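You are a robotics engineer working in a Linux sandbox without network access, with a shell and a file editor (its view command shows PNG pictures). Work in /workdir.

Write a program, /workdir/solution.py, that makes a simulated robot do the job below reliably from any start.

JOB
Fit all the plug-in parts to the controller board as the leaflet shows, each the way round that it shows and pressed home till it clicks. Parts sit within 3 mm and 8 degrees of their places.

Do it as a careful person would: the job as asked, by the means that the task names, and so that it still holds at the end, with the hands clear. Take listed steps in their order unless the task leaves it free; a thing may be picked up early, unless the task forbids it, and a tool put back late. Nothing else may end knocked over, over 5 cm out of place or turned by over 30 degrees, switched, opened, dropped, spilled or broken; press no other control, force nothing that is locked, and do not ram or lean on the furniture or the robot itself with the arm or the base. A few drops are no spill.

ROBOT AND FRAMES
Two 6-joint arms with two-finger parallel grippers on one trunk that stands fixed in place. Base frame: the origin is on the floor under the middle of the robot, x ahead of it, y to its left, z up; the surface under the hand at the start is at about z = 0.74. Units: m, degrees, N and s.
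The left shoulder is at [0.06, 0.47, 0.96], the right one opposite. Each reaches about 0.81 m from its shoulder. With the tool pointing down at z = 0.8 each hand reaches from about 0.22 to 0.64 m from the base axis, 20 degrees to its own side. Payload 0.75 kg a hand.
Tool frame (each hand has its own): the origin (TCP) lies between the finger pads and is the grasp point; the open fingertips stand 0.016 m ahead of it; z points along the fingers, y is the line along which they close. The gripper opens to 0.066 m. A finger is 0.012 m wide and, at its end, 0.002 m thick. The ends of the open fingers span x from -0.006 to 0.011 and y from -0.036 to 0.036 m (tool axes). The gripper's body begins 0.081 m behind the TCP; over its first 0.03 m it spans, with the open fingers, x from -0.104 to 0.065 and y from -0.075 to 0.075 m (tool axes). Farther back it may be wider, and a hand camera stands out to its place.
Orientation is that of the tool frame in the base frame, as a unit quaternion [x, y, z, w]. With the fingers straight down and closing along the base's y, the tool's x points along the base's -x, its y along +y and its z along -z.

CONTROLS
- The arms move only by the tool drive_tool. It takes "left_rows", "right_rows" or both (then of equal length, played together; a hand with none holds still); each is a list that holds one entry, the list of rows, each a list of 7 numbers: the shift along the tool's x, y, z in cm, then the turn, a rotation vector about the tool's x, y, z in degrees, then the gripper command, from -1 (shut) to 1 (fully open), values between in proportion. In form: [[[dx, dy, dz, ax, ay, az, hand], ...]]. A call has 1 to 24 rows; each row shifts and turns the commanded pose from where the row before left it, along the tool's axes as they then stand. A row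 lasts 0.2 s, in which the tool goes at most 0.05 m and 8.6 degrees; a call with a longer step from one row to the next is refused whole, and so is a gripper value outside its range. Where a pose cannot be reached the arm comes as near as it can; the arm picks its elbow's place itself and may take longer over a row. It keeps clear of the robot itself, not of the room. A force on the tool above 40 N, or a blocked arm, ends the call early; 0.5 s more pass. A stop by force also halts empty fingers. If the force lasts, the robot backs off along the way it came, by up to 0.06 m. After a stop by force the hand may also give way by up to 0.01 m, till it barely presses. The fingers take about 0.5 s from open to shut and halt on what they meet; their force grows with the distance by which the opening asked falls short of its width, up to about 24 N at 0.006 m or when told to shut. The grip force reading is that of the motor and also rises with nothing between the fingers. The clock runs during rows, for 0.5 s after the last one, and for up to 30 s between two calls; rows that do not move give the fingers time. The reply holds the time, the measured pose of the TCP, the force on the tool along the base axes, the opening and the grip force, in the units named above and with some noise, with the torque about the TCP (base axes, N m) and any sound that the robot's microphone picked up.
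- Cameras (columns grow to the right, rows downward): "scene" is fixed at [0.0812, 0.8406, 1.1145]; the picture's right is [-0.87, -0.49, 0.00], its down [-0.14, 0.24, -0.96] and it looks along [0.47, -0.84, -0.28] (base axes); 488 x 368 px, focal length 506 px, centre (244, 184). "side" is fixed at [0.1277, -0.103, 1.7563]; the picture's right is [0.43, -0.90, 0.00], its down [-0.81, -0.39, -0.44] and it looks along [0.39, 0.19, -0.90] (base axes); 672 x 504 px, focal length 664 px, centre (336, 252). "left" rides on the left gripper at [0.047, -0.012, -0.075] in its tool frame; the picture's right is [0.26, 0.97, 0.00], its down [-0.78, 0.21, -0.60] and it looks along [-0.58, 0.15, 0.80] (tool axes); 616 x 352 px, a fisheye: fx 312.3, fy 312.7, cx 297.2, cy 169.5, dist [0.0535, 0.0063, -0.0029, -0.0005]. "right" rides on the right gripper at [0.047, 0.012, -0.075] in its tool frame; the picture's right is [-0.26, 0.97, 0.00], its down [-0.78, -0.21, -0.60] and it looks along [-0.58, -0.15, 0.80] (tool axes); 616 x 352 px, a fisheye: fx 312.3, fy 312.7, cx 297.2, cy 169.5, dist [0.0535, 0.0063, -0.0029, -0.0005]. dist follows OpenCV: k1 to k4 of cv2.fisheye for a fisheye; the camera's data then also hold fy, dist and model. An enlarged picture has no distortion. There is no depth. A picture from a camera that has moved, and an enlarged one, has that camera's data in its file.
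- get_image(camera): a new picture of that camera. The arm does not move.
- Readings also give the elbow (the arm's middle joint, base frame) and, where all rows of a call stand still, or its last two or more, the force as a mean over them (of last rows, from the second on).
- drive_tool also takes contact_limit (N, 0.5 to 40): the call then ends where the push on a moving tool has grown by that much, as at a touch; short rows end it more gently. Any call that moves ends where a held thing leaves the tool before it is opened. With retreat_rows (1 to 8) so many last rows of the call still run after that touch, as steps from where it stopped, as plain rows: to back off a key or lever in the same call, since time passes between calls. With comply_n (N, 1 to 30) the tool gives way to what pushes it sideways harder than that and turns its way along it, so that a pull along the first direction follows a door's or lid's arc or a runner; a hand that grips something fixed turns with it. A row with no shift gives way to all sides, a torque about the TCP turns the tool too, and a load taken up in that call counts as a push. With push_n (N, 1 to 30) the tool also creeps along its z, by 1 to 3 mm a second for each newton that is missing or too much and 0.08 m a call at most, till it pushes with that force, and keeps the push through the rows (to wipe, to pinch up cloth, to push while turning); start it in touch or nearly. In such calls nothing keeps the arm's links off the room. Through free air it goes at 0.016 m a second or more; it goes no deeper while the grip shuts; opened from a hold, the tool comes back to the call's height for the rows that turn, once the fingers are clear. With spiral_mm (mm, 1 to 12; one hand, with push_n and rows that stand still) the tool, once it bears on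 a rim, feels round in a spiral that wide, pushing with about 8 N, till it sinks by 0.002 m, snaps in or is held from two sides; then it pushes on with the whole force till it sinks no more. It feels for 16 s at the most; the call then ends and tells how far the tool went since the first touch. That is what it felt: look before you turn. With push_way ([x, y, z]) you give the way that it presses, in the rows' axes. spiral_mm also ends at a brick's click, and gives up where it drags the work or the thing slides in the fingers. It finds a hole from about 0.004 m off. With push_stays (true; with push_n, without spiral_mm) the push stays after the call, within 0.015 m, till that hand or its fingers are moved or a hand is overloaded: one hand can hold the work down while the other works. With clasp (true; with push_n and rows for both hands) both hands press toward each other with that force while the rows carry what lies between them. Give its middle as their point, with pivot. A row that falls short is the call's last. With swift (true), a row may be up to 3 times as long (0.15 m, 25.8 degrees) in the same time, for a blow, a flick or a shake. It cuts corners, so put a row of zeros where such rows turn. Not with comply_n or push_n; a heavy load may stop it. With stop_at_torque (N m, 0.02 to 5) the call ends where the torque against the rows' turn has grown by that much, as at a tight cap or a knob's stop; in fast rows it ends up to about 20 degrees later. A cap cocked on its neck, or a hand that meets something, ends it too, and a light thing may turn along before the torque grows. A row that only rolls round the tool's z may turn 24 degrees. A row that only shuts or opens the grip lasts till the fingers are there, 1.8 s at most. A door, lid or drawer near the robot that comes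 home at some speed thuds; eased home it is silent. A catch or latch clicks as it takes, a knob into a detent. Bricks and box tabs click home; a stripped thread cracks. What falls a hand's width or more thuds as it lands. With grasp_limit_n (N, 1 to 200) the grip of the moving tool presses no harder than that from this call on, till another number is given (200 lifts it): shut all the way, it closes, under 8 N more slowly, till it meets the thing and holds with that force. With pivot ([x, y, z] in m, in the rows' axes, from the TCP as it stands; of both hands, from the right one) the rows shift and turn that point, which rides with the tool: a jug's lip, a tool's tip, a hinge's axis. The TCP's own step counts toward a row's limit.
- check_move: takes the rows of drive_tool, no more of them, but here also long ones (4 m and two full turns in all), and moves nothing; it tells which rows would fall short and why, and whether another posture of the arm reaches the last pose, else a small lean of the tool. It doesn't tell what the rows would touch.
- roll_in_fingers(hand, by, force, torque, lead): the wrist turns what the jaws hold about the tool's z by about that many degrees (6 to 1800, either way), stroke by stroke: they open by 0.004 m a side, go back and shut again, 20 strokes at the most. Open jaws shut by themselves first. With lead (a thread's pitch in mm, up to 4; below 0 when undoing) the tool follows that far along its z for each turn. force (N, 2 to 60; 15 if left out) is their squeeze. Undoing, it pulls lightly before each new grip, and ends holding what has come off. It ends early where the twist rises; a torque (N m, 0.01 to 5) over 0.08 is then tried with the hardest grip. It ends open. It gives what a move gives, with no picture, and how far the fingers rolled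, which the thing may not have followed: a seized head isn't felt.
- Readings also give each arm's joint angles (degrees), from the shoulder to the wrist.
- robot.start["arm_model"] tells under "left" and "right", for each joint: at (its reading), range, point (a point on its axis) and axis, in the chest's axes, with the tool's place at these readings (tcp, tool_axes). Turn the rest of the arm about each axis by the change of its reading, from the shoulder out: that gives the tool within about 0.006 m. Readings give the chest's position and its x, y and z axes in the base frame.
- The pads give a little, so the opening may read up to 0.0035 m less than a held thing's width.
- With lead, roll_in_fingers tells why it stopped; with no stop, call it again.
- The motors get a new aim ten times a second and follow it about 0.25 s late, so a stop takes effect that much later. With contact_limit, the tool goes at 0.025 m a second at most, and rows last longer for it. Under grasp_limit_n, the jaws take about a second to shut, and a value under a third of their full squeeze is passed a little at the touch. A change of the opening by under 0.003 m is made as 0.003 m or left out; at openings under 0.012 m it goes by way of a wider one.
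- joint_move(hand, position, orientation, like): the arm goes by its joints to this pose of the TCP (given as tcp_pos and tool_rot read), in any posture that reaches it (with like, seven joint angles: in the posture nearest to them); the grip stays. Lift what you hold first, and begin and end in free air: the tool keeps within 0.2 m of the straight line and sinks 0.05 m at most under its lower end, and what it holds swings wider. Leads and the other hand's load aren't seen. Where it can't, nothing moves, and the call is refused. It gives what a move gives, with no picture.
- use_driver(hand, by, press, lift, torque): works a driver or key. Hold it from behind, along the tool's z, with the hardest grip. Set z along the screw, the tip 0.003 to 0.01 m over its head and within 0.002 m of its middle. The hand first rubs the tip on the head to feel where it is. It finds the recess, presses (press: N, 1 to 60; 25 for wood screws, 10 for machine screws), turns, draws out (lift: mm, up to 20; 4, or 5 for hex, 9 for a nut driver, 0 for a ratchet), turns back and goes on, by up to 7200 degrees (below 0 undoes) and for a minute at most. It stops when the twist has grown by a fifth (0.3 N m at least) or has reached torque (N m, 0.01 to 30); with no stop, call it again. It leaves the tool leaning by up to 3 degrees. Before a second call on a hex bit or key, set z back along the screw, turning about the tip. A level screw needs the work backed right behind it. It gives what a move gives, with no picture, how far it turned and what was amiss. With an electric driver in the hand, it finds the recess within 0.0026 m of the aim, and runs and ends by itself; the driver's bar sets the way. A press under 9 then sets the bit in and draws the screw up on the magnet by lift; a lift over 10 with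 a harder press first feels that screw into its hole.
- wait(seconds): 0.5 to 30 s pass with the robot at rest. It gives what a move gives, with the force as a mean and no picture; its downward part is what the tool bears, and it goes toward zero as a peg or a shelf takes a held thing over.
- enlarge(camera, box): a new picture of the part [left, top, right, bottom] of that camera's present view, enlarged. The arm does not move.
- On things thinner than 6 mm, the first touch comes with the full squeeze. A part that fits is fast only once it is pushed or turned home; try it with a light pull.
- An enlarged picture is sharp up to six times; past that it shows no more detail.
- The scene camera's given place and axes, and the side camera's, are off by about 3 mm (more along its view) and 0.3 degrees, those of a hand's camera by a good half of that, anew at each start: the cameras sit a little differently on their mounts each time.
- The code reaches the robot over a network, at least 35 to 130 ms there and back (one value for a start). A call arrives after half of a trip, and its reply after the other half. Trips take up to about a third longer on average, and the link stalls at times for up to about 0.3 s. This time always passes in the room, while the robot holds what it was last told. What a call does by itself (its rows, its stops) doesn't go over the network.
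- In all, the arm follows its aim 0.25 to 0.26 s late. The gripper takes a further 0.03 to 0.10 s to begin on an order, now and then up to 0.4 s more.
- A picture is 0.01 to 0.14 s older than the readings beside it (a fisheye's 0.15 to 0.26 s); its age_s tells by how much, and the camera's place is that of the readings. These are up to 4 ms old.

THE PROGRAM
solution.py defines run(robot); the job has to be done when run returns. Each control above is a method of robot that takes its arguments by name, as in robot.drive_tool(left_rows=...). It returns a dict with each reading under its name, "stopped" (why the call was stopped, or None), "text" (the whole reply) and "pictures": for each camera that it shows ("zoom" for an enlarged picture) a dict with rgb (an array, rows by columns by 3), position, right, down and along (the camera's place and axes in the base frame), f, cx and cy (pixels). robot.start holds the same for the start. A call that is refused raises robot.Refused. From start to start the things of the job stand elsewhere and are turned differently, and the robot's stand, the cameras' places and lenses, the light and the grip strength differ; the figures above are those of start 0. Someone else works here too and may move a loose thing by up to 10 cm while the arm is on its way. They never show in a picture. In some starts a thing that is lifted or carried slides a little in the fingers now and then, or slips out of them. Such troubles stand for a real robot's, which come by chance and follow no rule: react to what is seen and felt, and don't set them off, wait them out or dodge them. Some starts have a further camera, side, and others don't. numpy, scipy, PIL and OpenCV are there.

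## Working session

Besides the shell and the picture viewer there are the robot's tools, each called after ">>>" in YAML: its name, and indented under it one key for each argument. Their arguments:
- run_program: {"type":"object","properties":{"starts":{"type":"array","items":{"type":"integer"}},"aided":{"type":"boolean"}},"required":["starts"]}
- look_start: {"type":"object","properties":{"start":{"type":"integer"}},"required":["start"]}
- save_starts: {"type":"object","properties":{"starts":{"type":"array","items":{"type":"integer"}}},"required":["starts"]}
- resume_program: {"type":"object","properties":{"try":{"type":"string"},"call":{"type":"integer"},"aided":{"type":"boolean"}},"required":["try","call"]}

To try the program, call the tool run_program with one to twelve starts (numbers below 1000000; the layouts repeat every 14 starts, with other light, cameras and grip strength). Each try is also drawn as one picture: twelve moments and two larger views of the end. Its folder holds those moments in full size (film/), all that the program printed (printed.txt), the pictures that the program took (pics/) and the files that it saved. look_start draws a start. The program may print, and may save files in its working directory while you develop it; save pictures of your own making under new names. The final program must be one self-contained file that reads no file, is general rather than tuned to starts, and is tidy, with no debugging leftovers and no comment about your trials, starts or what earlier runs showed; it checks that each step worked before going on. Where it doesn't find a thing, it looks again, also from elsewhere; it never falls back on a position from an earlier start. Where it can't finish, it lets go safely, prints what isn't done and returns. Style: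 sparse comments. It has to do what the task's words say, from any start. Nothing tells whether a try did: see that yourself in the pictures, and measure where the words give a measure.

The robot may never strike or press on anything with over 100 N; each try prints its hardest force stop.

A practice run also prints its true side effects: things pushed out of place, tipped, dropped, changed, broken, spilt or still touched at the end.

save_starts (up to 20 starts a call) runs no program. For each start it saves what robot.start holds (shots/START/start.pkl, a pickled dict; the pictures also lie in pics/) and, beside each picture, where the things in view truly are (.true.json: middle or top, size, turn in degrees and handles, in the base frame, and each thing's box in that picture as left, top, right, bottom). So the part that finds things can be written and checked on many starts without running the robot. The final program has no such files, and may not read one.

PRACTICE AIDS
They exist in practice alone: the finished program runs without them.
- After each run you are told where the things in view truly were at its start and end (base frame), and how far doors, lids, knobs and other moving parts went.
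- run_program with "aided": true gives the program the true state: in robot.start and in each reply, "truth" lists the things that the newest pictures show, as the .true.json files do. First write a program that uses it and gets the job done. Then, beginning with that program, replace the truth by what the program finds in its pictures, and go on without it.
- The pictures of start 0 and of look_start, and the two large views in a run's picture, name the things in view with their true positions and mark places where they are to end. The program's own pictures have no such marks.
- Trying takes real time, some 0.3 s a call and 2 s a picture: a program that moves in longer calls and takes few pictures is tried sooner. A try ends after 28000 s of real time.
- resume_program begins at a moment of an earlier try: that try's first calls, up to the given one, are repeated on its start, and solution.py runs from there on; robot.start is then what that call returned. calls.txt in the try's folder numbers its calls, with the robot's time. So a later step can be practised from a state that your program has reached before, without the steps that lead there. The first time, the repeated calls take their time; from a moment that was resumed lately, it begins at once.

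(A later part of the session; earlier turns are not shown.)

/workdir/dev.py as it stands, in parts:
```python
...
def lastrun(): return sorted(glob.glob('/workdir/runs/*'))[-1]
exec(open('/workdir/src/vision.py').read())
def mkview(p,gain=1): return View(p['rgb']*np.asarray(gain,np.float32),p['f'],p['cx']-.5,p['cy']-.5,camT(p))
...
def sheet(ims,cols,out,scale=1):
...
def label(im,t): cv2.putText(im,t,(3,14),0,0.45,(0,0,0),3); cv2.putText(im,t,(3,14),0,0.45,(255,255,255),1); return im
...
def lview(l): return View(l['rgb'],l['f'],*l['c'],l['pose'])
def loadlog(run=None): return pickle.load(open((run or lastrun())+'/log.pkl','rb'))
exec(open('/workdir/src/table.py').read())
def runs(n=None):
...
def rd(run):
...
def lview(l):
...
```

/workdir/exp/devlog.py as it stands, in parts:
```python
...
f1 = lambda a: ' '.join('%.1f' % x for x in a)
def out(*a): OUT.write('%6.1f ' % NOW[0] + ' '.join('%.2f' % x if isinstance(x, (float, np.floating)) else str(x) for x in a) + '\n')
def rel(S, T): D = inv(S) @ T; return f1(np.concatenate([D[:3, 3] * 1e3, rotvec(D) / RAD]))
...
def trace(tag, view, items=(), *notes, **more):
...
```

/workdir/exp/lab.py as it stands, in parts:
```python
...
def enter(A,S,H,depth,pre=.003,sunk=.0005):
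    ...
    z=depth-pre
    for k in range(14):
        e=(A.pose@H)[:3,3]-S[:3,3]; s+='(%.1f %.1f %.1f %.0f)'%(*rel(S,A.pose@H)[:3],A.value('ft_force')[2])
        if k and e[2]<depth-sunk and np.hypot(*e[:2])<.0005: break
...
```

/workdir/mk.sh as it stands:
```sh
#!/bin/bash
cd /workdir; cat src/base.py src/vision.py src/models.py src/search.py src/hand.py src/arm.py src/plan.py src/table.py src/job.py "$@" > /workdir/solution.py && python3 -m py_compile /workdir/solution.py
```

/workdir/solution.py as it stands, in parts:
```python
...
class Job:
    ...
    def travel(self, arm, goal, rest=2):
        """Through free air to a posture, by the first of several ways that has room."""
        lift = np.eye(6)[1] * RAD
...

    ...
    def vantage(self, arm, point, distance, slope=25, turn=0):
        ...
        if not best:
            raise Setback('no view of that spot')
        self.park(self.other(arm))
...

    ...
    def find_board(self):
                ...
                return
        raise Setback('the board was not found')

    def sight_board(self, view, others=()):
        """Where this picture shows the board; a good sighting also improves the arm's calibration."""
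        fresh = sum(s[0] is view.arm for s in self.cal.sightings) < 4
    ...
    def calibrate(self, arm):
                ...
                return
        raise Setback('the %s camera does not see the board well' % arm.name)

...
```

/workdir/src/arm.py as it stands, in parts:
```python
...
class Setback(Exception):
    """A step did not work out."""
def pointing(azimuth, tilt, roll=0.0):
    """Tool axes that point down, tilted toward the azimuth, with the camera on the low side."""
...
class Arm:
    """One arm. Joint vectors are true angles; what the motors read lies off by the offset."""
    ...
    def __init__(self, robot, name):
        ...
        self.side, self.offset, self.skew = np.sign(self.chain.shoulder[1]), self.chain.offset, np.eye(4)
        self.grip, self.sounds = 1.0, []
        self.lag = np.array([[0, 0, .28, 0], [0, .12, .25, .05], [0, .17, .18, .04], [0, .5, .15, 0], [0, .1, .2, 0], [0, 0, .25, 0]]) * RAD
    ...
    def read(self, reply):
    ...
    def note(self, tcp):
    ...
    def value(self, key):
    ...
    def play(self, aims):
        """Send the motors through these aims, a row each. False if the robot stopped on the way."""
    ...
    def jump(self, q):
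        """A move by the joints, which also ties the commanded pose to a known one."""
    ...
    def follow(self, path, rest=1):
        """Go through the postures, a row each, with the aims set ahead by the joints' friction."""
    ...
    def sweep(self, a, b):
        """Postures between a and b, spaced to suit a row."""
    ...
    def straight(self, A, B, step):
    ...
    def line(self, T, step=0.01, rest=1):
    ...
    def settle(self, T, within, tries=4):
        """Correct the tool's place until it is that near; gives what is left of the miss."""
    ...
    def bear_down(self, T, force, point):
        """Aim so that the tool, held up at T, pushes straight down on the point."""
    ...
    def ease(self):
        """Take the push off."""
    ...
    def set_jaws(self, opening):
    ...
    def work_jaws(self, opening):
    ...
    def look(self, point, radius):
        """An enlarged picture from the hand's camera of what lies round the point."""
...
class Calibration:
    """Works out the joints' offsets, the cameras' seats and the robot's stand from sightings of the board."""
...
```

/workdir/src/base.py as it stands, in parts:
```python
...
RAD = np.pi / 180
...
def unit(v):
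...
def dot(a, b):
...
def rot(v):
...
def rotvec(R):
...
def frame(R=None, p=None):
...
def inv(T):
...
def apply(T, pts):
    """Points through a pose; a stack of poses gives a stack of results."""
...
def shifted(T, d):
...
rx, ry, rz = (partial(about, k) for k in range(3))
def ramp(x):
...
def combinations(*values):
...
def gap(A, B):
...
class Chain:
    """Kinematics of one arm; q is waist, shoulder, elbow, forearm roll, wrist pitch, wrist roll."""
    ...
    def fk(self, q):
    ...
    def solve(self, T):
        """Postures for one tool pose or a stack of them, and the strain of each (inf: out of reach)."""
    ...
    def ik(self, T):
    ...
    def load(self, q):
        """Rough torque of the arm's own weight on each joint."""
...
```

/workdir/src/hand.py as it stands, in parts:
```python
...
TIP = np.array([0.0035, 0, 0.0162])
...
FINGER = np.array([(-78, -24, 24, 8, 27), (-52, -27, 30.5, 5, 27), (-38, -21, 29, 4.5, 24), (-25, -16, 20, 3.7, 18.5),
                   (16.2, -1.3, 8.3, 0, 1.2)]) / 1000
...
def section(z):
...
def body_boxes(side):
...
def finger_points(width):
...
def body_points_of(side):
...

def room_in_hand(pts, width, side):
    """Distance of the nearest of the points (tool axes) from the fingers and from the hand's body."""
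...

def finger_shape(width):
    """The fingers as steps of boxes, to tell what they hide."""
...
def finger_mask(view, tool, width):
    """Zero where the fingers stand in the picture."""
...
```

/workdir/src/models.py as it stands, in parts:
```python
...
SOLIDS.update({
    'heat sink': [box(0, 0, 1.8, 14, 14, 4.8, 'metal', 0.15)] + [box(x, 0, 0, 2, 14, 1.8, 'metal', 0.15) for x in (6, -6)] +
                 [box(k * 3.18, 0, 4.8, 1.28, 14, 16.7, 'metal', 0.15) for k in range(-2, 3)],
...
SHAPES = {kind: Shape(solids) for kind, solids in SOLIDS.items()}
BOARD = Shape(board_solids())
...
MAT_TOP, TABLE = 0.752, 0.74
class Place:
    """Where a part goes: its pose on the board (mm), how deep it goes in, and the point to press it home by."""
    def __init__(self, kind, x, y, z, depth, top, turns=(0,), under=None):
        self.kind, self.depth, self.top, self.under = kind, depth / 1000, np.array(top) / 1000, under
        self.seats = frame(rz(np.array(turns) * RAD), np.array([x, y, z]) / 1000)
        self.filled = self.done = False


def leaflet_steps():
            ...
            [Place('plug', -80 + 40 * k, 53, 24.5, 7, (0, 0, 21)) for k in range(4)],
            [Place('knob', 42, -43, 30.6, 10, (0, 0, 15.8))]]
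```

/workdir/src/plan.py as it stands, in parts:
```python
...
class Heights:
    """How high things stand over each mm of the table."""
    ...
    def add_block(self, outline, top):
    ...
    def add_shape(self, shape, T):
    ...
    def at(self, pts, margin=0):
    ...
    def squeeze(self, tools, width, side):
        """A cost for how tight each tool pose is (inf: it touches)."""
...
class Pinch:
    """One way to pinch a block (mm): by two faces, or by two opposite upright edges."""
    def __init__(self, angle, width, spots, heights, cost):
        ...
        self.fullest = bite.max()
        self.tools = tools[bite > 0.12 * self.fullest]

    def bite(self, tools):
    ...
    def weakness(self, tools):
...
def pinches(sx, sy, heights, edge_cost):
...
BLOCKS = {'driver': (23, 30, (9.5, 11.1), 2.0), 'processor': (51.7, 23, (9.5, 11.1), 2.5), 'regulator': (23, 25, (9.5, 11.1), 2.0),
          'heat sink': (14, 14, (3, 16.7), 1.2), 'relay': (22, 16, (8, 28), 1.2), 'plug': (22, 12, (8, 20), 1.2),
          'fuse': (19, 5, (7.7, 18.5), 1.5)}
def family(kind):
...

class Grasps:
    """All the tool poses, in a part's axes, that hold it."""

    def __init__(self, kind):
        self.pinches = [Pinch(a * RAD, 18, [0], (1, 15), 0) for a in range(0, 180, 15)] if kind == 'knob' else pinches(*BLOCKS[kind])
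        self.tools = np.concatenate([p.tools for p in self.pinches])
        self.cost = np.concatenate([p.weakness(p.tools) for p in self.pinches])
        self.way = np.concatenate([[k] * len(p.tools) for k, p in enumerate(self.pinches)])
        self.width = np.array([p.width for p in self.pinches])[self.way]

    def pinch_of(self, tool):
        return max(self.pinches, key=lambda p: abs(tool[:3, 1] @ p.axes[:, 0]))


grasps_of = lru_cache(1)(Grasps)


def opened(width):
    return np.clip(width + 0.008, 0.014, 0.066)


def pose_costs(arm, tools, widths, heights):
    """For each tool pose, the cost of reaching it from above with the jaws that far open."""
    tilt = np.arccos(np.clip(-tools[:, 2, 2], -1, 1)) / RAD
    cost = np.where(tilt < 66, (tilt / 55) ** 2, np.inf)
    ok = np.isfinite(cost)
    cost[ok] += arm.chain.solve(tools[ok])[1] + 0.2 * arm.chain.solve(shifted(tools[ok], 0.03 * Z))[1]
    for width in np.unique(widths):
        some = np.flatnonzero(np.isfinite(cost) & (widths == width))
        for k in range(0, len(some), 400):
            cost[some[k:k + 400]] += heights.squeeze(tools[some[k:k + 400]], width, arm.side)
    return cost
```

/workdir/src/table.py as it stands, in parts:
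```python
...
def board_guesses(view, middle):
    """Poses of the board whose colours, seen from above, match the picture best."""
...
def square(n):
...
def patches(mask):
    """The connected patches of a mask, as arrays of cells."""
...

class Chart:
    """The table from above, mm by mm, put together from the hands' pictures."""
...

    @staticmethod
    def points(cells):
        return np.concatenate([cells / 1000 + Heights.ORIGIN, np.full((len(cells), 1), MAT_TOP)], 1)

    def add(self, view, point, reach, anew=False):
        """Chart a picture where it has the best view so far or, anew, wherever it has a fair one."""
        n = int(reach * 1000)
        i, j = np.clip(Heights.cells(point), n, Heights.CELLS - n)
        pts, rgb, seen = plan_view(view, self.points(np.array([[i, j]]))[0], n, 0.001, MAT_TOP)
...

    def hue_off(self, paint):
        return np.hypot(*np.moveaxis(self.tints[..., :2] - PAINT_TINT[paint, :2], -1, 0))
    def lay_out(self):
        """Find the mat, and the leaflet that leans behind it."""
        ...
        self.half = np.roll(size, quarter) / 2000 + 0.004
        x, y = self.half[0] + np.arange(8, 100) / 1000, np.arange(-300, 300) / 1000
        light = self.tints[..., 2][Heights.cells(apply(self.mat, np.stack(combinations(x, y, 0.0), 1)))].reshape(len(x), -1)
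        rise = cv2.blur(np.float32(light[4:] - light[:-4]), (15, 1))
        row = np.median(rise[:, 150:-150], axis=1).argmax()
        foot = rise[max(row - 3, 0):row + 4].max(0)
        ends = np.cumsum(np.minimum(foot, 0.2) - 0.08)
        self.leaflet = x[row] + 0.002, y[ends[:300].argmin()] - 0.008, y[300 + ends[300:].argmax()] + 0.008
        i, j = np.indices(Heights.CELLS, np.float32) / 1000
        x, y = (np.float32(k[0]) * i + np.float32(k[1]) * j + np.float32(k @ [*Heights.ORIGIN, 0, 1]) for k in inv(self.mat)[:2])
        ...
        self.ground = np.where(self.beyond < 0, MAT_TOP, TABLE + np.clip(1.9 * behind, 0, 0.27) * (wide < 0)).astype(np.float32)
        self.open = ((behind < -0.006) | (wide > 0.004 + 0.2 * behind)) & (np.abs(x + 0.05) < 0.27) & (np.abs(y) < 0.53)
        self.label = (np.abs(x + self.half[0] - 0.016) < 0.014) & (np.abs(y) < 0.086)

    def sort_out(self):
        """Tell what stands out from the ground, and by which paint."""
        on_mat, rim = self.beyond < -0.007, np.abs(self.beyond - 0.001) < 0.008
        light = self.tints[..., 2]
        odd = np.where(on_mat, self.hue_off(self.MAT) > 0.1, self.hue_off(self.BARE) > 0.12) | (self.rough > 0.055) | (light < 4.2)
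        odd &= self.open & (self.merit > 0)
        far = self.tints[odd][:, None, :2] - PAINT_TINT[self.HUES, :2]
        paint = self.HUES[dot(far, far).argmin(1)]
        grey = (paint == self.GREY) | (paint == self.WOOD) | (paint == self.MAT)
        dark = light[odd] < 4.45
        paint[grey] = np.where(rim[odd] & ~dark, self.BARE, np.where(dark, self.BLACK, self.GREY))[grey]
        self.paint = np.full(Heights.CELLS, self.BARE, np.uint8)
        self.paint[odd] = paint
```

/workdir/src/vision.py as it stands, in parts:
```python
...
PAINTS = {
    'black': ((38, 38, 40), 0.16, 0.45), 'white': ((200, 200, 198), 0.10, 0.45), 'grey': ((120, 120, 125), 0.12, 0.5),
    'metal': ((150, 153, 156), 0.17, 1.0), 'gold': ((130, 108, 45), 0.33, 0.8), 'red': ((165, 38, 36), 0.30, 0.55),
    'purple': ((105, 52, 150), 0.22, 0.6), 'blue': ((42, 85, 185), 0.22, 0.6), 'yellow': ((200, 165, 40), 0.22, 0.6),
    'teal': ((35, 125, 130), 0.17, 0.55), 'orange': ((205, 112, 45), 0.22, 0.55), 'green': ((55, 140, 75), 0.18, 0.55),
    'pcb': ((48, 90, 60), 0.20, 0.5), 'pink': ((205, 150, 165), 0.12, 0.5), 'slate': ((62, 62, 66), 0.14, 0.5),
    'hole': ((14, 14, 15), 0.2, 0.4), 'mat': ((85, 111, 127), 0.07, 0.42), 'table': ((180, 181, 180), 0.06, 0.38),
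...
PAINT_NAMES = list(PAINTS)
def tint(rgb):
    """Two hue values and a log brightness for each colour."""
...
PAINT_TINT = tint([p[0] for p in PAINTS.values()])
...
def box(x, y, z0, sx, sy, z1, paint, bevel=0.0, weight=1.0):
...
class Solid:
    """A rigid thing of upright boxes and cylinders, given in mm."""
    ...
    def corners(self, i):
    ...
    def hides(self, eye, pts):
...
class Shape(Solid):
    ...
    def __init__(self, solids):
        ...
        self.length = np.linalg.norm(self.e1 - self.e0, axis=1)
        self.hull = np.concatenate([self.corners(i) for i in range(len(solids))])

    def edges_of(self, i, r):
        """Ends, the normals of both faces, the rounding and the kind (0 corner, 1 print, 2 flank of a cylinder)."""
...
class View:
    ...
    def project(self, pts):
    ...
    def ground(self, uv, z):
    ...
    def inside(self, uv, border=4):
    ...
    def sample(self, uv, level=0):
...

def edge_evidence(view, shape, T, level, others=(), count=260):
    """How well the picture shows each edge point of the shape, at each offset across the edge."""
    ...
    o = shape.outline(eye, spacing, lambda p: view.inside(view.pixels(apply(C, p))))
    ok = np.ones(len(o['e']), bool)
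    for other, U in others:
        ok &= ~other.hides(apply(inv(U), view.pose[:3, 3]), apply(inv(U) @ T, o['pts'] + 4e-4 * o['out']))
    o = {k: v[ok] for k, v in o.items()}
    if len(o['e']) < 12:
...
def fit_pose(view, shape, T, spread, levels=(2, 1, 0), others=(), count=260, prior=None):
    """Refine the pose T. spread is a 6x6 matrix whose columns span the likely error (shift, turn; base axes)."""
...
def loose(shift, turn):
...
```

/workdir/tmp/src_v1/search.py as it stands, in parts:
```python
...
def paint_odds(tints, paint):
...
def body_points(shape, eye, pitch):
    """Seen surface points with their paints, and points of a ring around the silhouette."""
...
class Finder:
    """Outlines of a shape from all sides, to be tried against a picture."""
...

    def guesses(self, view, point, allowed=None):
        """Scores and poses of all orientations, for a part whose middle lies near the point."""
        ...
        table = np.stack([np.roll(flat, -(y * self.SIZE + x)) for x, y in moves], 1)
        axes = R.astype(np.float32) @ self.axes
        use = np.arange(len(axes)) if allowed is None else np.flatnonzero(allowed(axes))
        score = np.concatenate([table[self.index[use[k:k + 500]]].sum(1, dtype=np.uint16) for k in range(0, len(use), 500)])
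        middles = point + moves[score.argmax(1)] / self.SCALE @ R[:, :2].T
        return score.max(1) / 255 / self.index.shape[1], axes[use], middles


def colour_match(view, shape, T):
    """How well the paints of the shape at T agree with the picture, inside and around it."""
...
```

View /workdir/tmp/a.png

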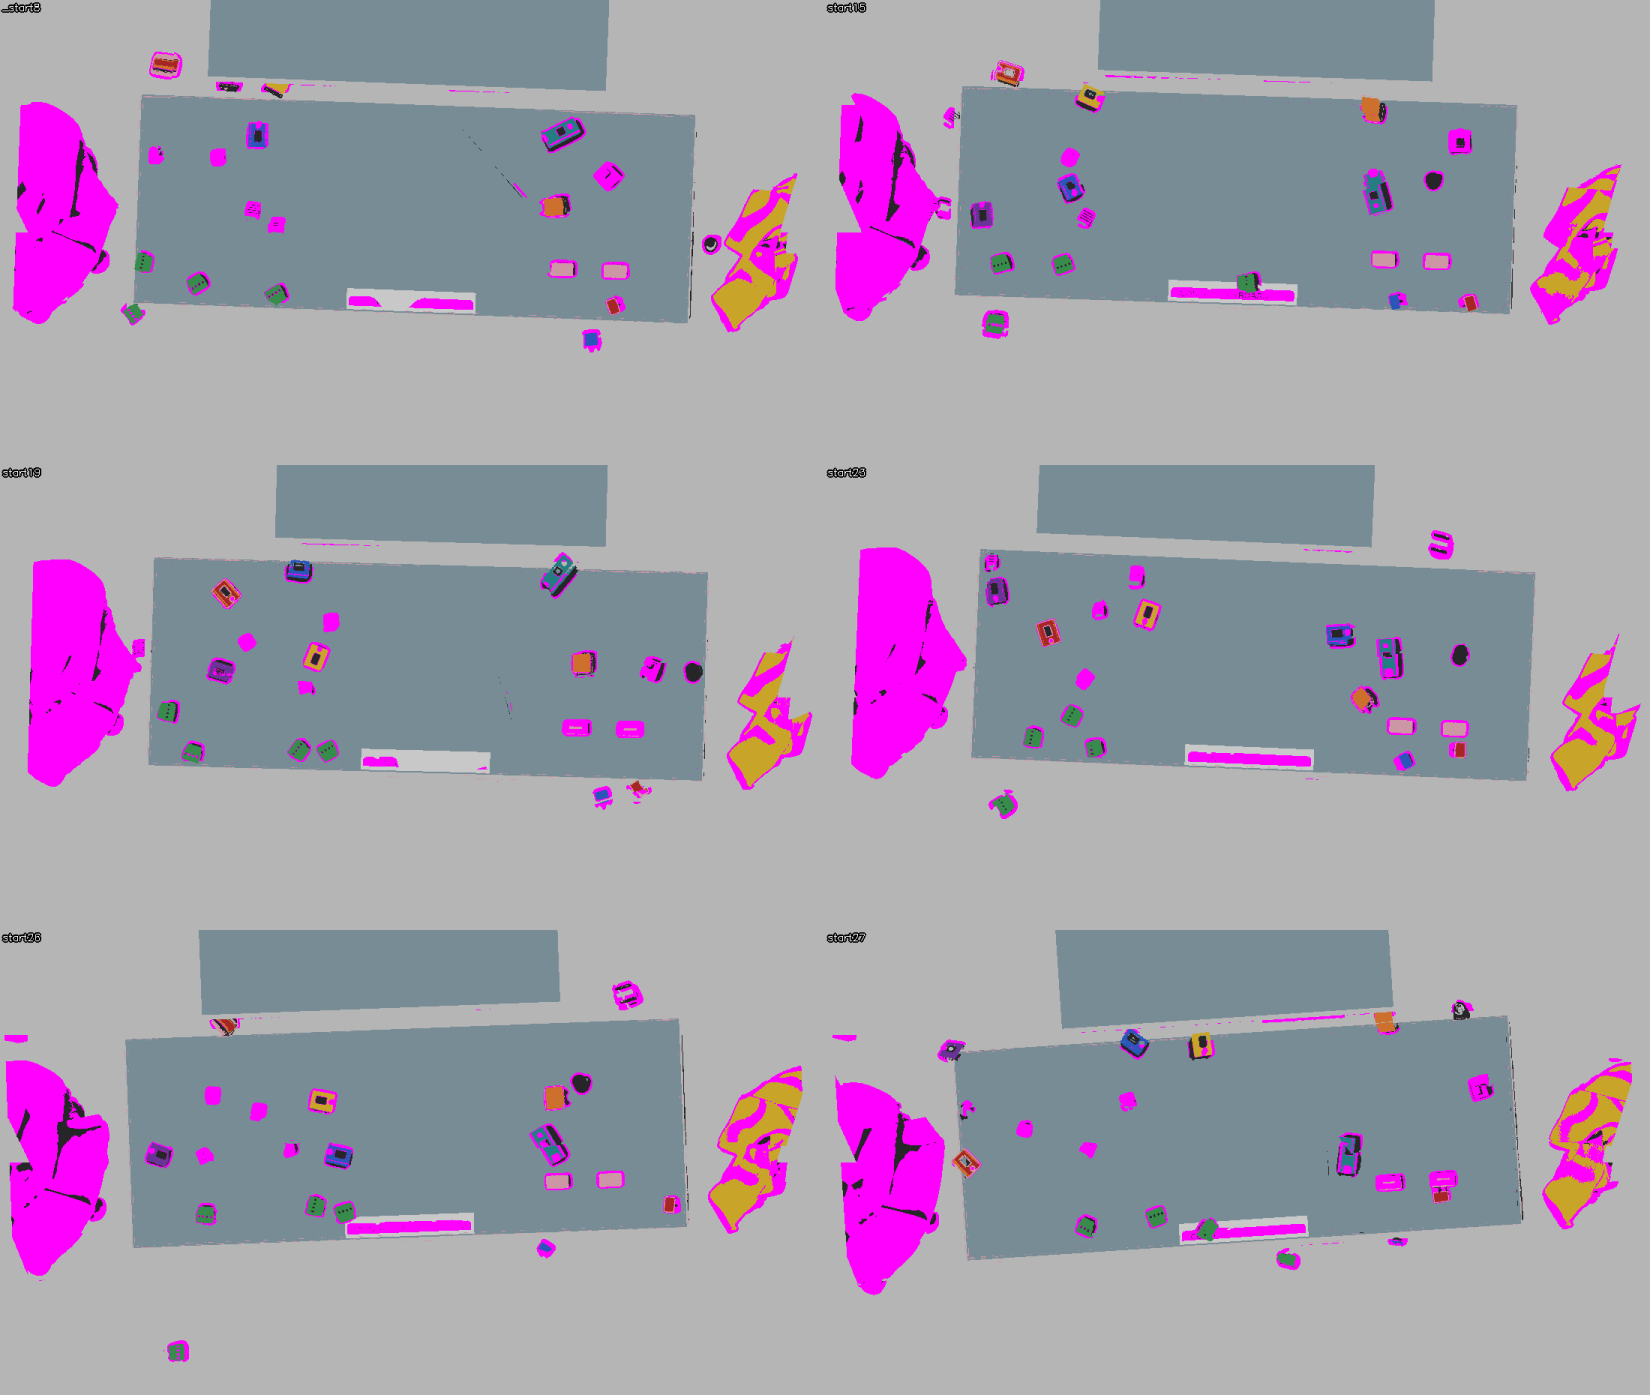

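```bash
cd /workdir && python3 - <<'EOF'
s=open('/workdir/src/table.py').read()
a=s.index("        foot = rise[max(row - 3"); b=s.index("        i, j = np.indices(Heights.CELLS")
s=s[:a]+'''        foot = np.minimum(rise[max(row - 3, 0):row + 4].max(0), 0.15)
        left = y[np.convolve(foot, np.ones(420), 'valid').argmax()]
        self.leaflet = x[row] + 0.006, left - 0.012, left + 0.432
'''+s[b:]
s=s.replace("np.arange(-300, 300) / 1000","np.arange(-360, 360) / 1000").replace("rise[:, 150:-150]","rise[:, 210:-210]")
s=s.replace("((behind < -0.006) | (wide > 0.004 + 0.2 * behind))","((behind < -0.009) | (wide > 0.2 * behind))")
a=s.index("    def sort_out(self):")
s=s[:a]+'''    def sort_out(self):
        """Tell what stands out from the ground: cloths, and small things by their paints."""
        on_mat, rim = self.beyond < -0.007, np.abs(self.beyond - 0.001) < 0.008
        light, tinted = self.tints[..., 2], self.hue_off(self.BARE)
        self.cloth = np.zeros(Heights.CELLS, np.uint8)
        for cells in patches(cv2.morphologyEx(np.uint8(self.open & (self.beyond > 0.004) & (tinted > 0.2)), cv2.MORPH_OPEN, square(5))):
            self.cloth[tuple(cells.T)] = len(cells) > 2200
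        self.cloth = cv2.morphologyEx(self.cloth, cv2.MORPH_CLOSE, square(21))
        odd = np.where(on_mat, self.hue_off(self.MAT) > 0.1, tinted > 0.12) | (self.rough > 0.055) | (light < 4.2)
        odd &= self.open & (self.merit > 0) & (cv2.dilate(self.cloth, square(9)) == 0)
        far = self.tints[odd][:, None, :2] - PAINT_TINT[self.HUES, :2]
        paint = self.HUES[dot(far, far).argmin(1)]
        dark = light[odd] < 4.45
        grey = np.isin(paint, (self.GREY, self.WOOD, self.MAT))
        paint[grey] = np.where((rim | self.label)[odd] & ~dark, self.BARE, np.where(dark, self.BLACK, self.GREY))[grey]
        self.paint = np.full(Heights.CELLS, self.BARE, np.uint8)
        self.paint[odd] = paint
        self.paint[cv2.morphologyEx(np.uint8(self.paint != self.BARE), cv2.MORPH_OPEN, square(3)) == 0] = self.BARE

    def spots(self, kind):
        """Where a part of that kind may lie, with the strength of the signs, best first."""
        weights = np.zeros(len(PAINTS), np.float32)
        if kind in GREY_PARTS:
            weights[self.HUES] = -2
            weights[[self.GREY, self.BLACK]] = GREY_PARTS[kind]
        else:
            weights[[SHAPES[kind].paint[0], self.BLACK]] = 1, 0.15
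        signs = cv2.GaussianBlur(weights[self.paint], (0, 0), 0.25 * 1000 * np.median(SHAPES[kind].size) + 1)
        cells = np.argwhere((signs == cv2.dilate(signs, square(17))) & (signs > 0.04))
        points = self.points(cells)
        points[:, 2] = np.minimum(self.ground[tuple(cells.T)], MAT_TOP) + 0.007
        return sorted(zip(signs[tuple(cells.T)], points), key=lambda s: -s[0])

    def heights(self, wary, without=None):
        """Ground, cloths and loose things, these as tall as they may be or only as they surely are."""
        things = np.uint8(self.paint != self.BARE)
        if without is not None:
            cv2.fillConvexPoly(things, cv2.convexHull(np.stack(Heights.cells(without)[::-1], 1)), 0)
        things = cv2.morphologyEx(cv2.morphologyEx(things, cv2.MORPH_CLOSE, square(3)), cv2.MORPH_OPEN, square(7))
        dome = np.minimum(0.0015 * cv2.distanceTransform(self.cloth, cv2.DIST_L2, 3), 0.08)
        return Heights(self.ground + dome + cv2.erode(things, square(3 if wary else 7)) * np.float32(0.02 if wary else 0.007))
'''
s=s.replace("class Chart:",'''GREY_PARTS = {'heat sink': (1, -0.3), 'regulator': (0.8, 0.9), 'knob': (-0.1, 1)}


class Chart:''')
open('/workdir/src/table.py','w').write(s)
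EOF
cat > tmp/m3.py <<'EOF'
exec(open('dev.py').read())
import time
np.set_printoptions(precision=3)
ims=[]
for r in runs(24)+runs(25):
    L=rd(r); B=[l for l in L if 'board' in l][0]['board']; c=Chart(B)
    for l in L:
        if l.get('tag') in('survey',): c.add(lview(l),l['point'],.2)
    c.lay_out(); t=time.time(); c.sort_out(); h=c.heights(True)
    im=cv2.applyColorMap(np.uint8(np.clip((h.z-.735)/.06,0,1)*255),cv2.COLORMAP_BONE)[120:740,180:1280][::-1,::-1].copy()
    for k,kind in enumerate(SHAPES):
        if kind=='stand': continue
        n={'heat sink':5,'plug':4}.get(kind,1)
        for j,(sg,p) in enumerate(c.spots(kind)[:n]):
            i,jj=Heights.cells(p); cv2.putText(im,'%s%d %.0f'%(kind[:3],j,sg*100),(1279-jj-20,739-i-12+(k%3)*14),0,.45,(255,60,60) if kind in GREY_PARTS else (255,255,0),1)
    m=(c.paint==PAINT_NAMES.index('pink'))|((c.paint==c.GREY)&(c.tints[...,0]>.03)); print('%.2f'%(time.time()-t),np.median(c.tints[m],0),np.array(c.leaflet))
    ims.append(label(im,r[-7:]))
print(PAINT_TINT[PAINT_NAMES.index('pink')])
sheet(ims,2,'tmp/a.png',.85)
EOF
python3 tmp/m3.py
```

```text
0.30 [0.147 0.048 4.87 ] [ 0.17  -0.25   0.194]
0.29 [0.142 0.035 5.1  ] [ 0.17  -0.257  0.187]
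0.26 [ 0.083 -0.002  5.098] [ 0.173 -0.233  0.211]
0.28 [0.118 0.021 5.023] [ 0.167 -0.152  0.292]
0.29 [0.123 0.028 4.97 ] [ 0.171 -0.212  0.232]
0.29 [ 0.063 -0.009  5.055] [ 0.164 -0.218  0.226]
[0.199 0.052 5.275]
```

View /workdir/tmp/a.png

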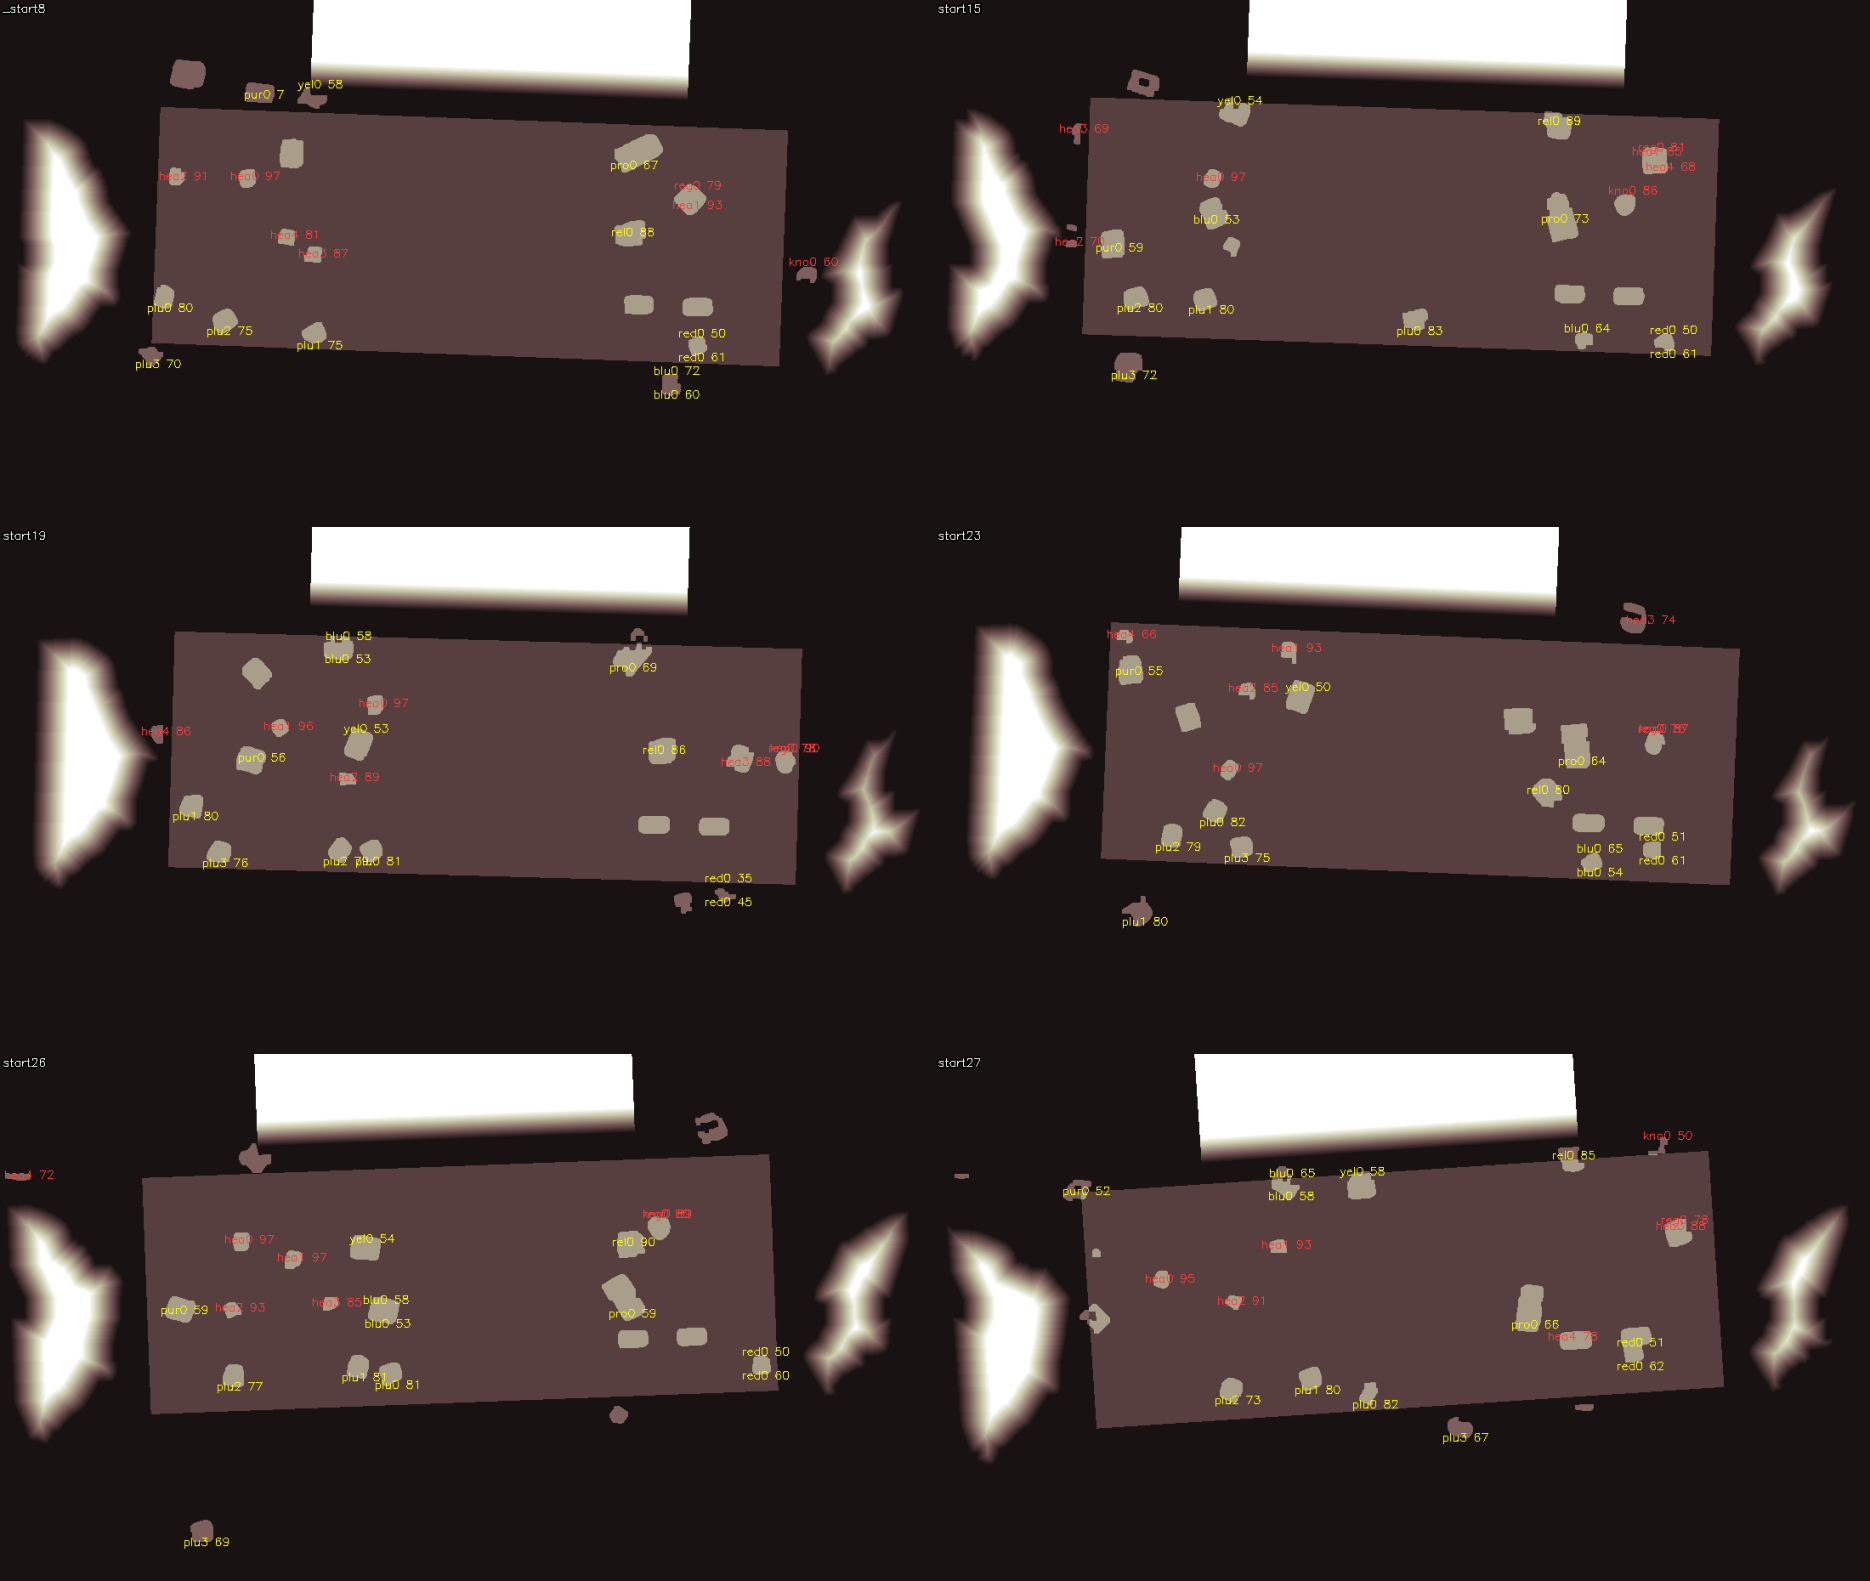

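```bash
cd /workdir && python3 - <<'EOF'
s=open('src/vision.py').read()
s=s.replace("'pink': ((205, 150, 165), 0.12, 0.5)","'pink': ((172, 142, 152), 0.10, 0.5)")
s=s.replace('''        self.hull = np.concatenate([self.corners(i) for i in range(len(solids))])
''','''        self.hull = np.concatenate([self.corners(i) for i in range(len(solids))])
        self.centre = np.average((self.lo + self.hi) / 2, 0, np.prod(self.hi - self.lo, 1))
''')
s=s.replace('''    ok = np.ones(len(o['e']), bool)
    for other, U in others:
        ok &= ~other.hides(apply(inv(U), view.pose[:3, 3]), apply(inv(U) @ T, o['pts'] + 4e-4 * o['out']))
''','''    ok = in_sight(view, apply(T, o['pts'] + 4e-4 * o['out']), others)
''')
s=s.replace('''def edge_evidence(''','''def in_sight(view, pts, others):
    ok = np.ones(len(pts), bool)
    for other, U in others:
        ok &= ~other.hides(apply(inv(U), view.pose[:3, 3]), apply(inv(U), pts))
    return ok


def edge_evidence(''')
open('src/vision.py','w').write(s)

s=open('src/table.py').read()
s=s.replace("weights[[SHAPES[kind].paint[0], self.BLACK]] = 1, 0.15","weights[[SHAPES[kind].paint[0], self.BLACK]] = 1, -0.5 if 'fuse' in kind else 0.2")
s=s.replace("signs = cv2.GaussianBlur(weights[self.paint], (0, 0), 0.25 * 1000 * np.median(SHAPES[kind].size) + 1)",
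"signs = cv2.GaussianBlur(weights[self.paint], (0, 0), 300 * min(SHAPES[kind].size.max(), 0.03))")
open('src/table.py','w').write(s)

s=open('src/search.py').read()
a=s.index('def colour_match')
s=s[:a]+'''finder_of = lru_cache(2)(lambda kind: Finder(SHAPES[kind]))


def colour_match(view, shape, T, others):
    """How well the paints of the shape at T agree with the picture, inside and around it."""
    body, paint, ring = body_points(shape, apply(inv(T), view.pose[:3, 3]), 0.0009)
    body, ring = apply(T, body), apply(T, ring)
    uv, around = view.project(body), view.project(ring)
    ok, free = view.inside(uv) & in_sight(view, body, others), view.inside(around) & in_sight(view, ring, others)
    if ok.sum() < 10 or free.sum() < 5:
        return 0.0
    inner = paint_odds(tint(view.sample(uv[ok][None], 1)[0]), paint[ok]).mean()
    leak = paint_odds(tint(view.sample(around[free][None], 1)[0]), shape.paint[0]).mean()
    return inner - 0.6 * leak


class Sighting:
    """A part's pose as one picture shows it, and how well it fits."""

    def __init__(self, view, kind, T, spread, others=(), levels=(3, 2, 2, 1, 1), count=160):
        self.view, self.kind, self.others = view, kind, others
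        self.pose, self.edges, _ = fit_pose(view, SHAPES[kind], T, spread, levels, others, count)
        self.score = self.edges + 0.5 * colour_match(view, SHAPES[kind], self.pose, others)

    @property
    def middle(self):
        return apply(self.pose, SHAPES[self.kind].middle)

    def refined(self):
        return Sighting(self.view, self.kind, self.pose, loose(0.002, 4), self.others, (1, 0, 0), 400)

    def or_turned(self):
        """This sighting, or the part another way round if that fits clearly better."""
        shape = SHAPES[self.kind]
        turns = [R for R in Rotation.create_group('O').as_matrix() if np.abs(np.log(np.abs(R) @ shape.size / shape.size)).max() < 0.29]
        tried = [Sighting(self.view, self.kind, self.pose @ frame(R, shape.centre - R @ shape.centre), loose(0.002, 6), self.others, (2, 2, 1))
                 for R in turns if np.trace(R) < 2.9]
        rival = max(tried, key=lambda s: s.score).refined()
        return rival if rival.score > self.score + 0.05 else self


def locate(view, kind, points, others=()):
    """The best pose of any for a part that lies near one of the points."""
    shape, tried = SHAPES[kind], []
    for point in points:
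        score, axes, middles = finder_of(kind).guesses(view, point)
        used = []
        for i in np.argsort(-score)[:400]:
            if len(used) < 8 and all(np.trace(axes[i].T @ R) < 1 + 2 * np.cos(22 * RAD) for R in used):
                used.append(rot(rotvec(axes[i].astype(float))))
                tried.append(Sighting(view, kind, frame(used[-1], middles[i] - used[-1] @ shape.middle), loose(0.006, 15), others, (2, 2, 1, 1)))
    return max((s.refined() for s in sorted(tried, key=lambda s: -s.score)[:3]), key=lambda s: s.score).or_turned()
'''
s=s.replace("def guesses(self, view, point, allowed=None):","def guesses(self, view, point):")
s=s.replace('''        axes = R.astype(np.float32) @ self.axes
        use = np.arange(len(axes)) if allowed is None else np.flatnonzero(allowed(axes))
        score = np.concatenate([table[self.index[use[k:k + 500]]].sum(1, dtype=np.uint16) for k in range(0, len(use), 500)])
''','''        score = np.concatenate([table[self.index[k:k + 500]].sum(1, dtype=np.uint16) for k in range(0, len(self.index), 500)])
''').replace("return score.max(1) / 255 / self.index.shape[1], axes[use], middles","return score.max(1) / 255 / self.index.shape[1], R.astype(np.float32) @ self.axes, middles")
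open('src/search.py','w').write(s)

s=open('src/hand.py').read()
a=s.index('def room_in_hand'); b=s.index('def finger_shape')
s=s[:a]+'''def hand_points(width, side):
    return np.concatenate([finger_points(width), body_points_of(side)])


def room_at_fingers(pts, width, travel=0.0):
    """Distance of the nearest of the points (tool axes) from the fingers, which may open by so much more."""
    x, y, z = pts[..., 0], np.abs(pts[..., 1]) - width / 2, pts[..., 2]
    x0, x1, y0, y1 = section(z)
    return np.max([x0 - x, x - x1, y0 - y, y - y1 - travel / 2, z - TIP[2], FINGER[0, 0] - z], 0).min(-1)


def room_at_body(pts, side):
    return np.min([np.maximum(lo - pts, pts - hi).max(-1) for lo, hi in zip(*body_boxes(side))], 0).min(-1)


'''+s[b:]
open('src/hand.py','w').write(s)

s=open('src/models.py').read()
s=s.replace("self.seats = frame(rz(np.array(turns) * RAD), np.array([x, y, z]) / 1000)","self.seat, self.turns = frame(None, np.array([x, y, z]) / 1000), frame(rz(np.array(turns) * RAD))")
s=s.replace("Place('knob', 42, -43, 30.6, 10, (0, 0, 15.8))","Place('knob', 42, -43, 30.6, 10, (0, 0, 15.8), range(0, 360, 20))")
open('src/models.py','w').write(s)

s=open('src/plan.py').read()
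s=s.replace('''        self.tools = tools[bite > 0.12 * self.fullest]
''','''        good = bite > 0.12 * self.fullest
        self.tools, self.likeness = tools[good], np.stack([flip, lean // (15 * RAD), aside], 1)[good]
''')
a=s.index('class Grasps:')
s=s[:a]+'''class Grasps:
    """All the tool poses, in a part's axes, that hold it."""

    def __init__(self, kind):
        self.pinches = [Pinch(0, 18, [0], (1, 15), 0)] if kind == 'knob' else pinches(*BLOCKS[kind])
        self.tools = np.concatenate([p.tools for p in self.pinches])
        self.cost = np.concatenate([p.weakness(p.tools) for p in self.pinches])
        way = np.concatenate([[k] * len(p.tools) for k, p in enumerate(self.pinches)])
        self.width = np.array([p.width for p in self.pinches])[way]
        self.group = np.unique(np.c_[way, np.concatenate([p.likeness for p in self.pinches])], axis=0, return_inverse=True)[1].ravel()

    def pinch_of(self, tool):
        return max(self.pinches, key=lambda p: abs(tool[:3, 1] @ p.axes[:, 0]))

    def cheapest(self, cost, n):
        """The n cheapest grasps that are unlike each other."""
        order = np.argsort(cost)[:np.isfinite(cost).sum()]
        return order[np.sort(np.unique(self.group[order], return_index=True)[1])[:n]]


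grasps_of = lru_cache(1)(Grasps)


def opened(width, by=0.009):
    return np.clip(width + by, 0.013, 0.066)


def pose_costs(arm, tools, widths, heights):
    """For each tool pose, the cost of reaching it from above with the jaws that far open."""
    tilt = np.arccos(np.clip(-tools[:, 2, 2], -1, 1)) / RAD
    cost = np.where(tilt < 66, (tilt / 55) ** 2, np.inf)
    ok = np.isfinite(cost)
    cost[ok] += arm.chain.solve(tools[ok])[1] + 0.2 * arm.chain.solve(shifted(tools[ok], 0.03 * Z))[1]
    widths = np.broadcast_to(widths, cost.shape)
    for width in np.unique(widths):
        some = np.flatnonzero(np.isfinite(cost) & (widths == width))
        for k in range(0, len(some), 400):
            cost[some[k:k + 400]] += heights.squeeze(tools[some[k:k + 400]], width, arm.side)
    return cost


def crowding(giving, giving_width, taking, taking_width):
    """A cost for how near two hands' fingers come, for each pair of a giving and a taking grasp."""
    cost = np.full((len(giving), len(taking)), np.inf)
    tips = finger_points(0)[finger_points(0)[:, 2] > TIP[2] - 0.026]
    spread = np.outer(np.sign(tips[:, 1] + np.linspace(1e-9, -1e-9, len(tips))), Y) / 2
    for i, (tool, width) in enumerate(zip(giving, giving_width)):
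        near = taking[:, :3, 2] @ tool[:3, 2]
        ok = near < 0.26
        between, widths = inv(tool) @ taking[ok], taking_width[ok, None]
        theirs = (tips + widths[..., None] * spread) @ np.swapaxes(between[:, :3, :3], 1, 2) + between[:, None, :3, 3]
        room = np.minimum(room_at_fingers(theirs, width, 0.006),
                          room_at_fingers(apply(inv(between), tips + width * spread), widths, 0.009))
        cost[i, ok] = np.where(room > 0.0015, 2.5 * ramp(1 - room / 0.005) ** 2 + np.maximum(near[ok] + 0.3, 0), np.inf)
    return cost


def meeting(giver, giver_width, taker, taker_width, between, heights):
    """The cost and the giver's tool pose of the best place for a handover; between is the taker's tool in the giver's."""
    for hand, width, other, other_width, T in ((giver, giver_width, taker, opened(taker_width), between),
                                               (taker, taker_width, giver, opened(giver_width), inv(between))):
        steps = T @ frame(None, np.outer([0, 0.015, 0.03, 0.06], -Z))
        if min(room_at_body(apply(steps, hand_points(other_width, other.side)), hand.side).min(),
               room_at_fingers(apply(steps, body_points_of(other.side)), width).min(),
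               room_at_fingers(apply(steps[1:], finger_points(other_width)), width).min() + 0.005) < 0.007:
            return np.inf, None
    x, z, azimuth, tilt, roll = combinations((0.33, 0.41), (0.85, 0.92, 1.0), np.arange(-80, 81, 20) * RAD, np.arange(10, 115, 13) * RAD,
                                             np.arange(0, 360, 20) * RAD)
    tools = frame(pointing(azimuth - giver.side * np.pi / 2, tilt, roll), np.stack([x, 0 * x, z], 1))
    cost = 6 * (z - 0.85) + 4 * (x - 0.33)
    for arm, T in ((taker, between), (giver, np.eye(4))):
        for back in (0, 0.06):
            ok = np.isfinite(cost)
            poses = tools[ok] @ T @ frame(None, -back * Z)
            cost[ok] += arm.chain.solve(poses)[1] * (0.3 if back else 1) + 0.5 * ramp(poses[:, 1, 2] * arm.side + 0.5)
    for i in np.argsort(cost)[:40]:
        if min(heights.room(apply(tools[i] @ T, hand_points(0.04, arm.side)), 8) for arm, T in ((taker, between), (giver, np.eye(4)))) > 0.025:
            return cost[i], tools[i]
    return np.inf, None


class Route:
    """What it costs to bring a part to its place from each grasp, directly or by way of the other hand."""
    HANDOVER = 2.5

    def __init__(self, arms, place, board, heights):
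        self.place, self.heights, self.grasps = place, heights, grasps_of(family(place.kind))
        self.other = dict(zip(arms, arms[::-1]))
        self.seats = board @ place.seat @ place.turns
        self.direct = {arm: self.costs(arm, self.seats, self.grasps.tools, opened(self.grasps.width, 0.005), heights).min(0) for arm in arms}

    @staticmethod
    def costs(arm, poses, tools, widths, heights):
        return np.array([pose_costs(arm, T @ tools, widths, heights) for T in poses])

    def onward(self, arm, some):
        """The cost of the rest of the way, for these grasps by this arm."""
        g = self.grasps
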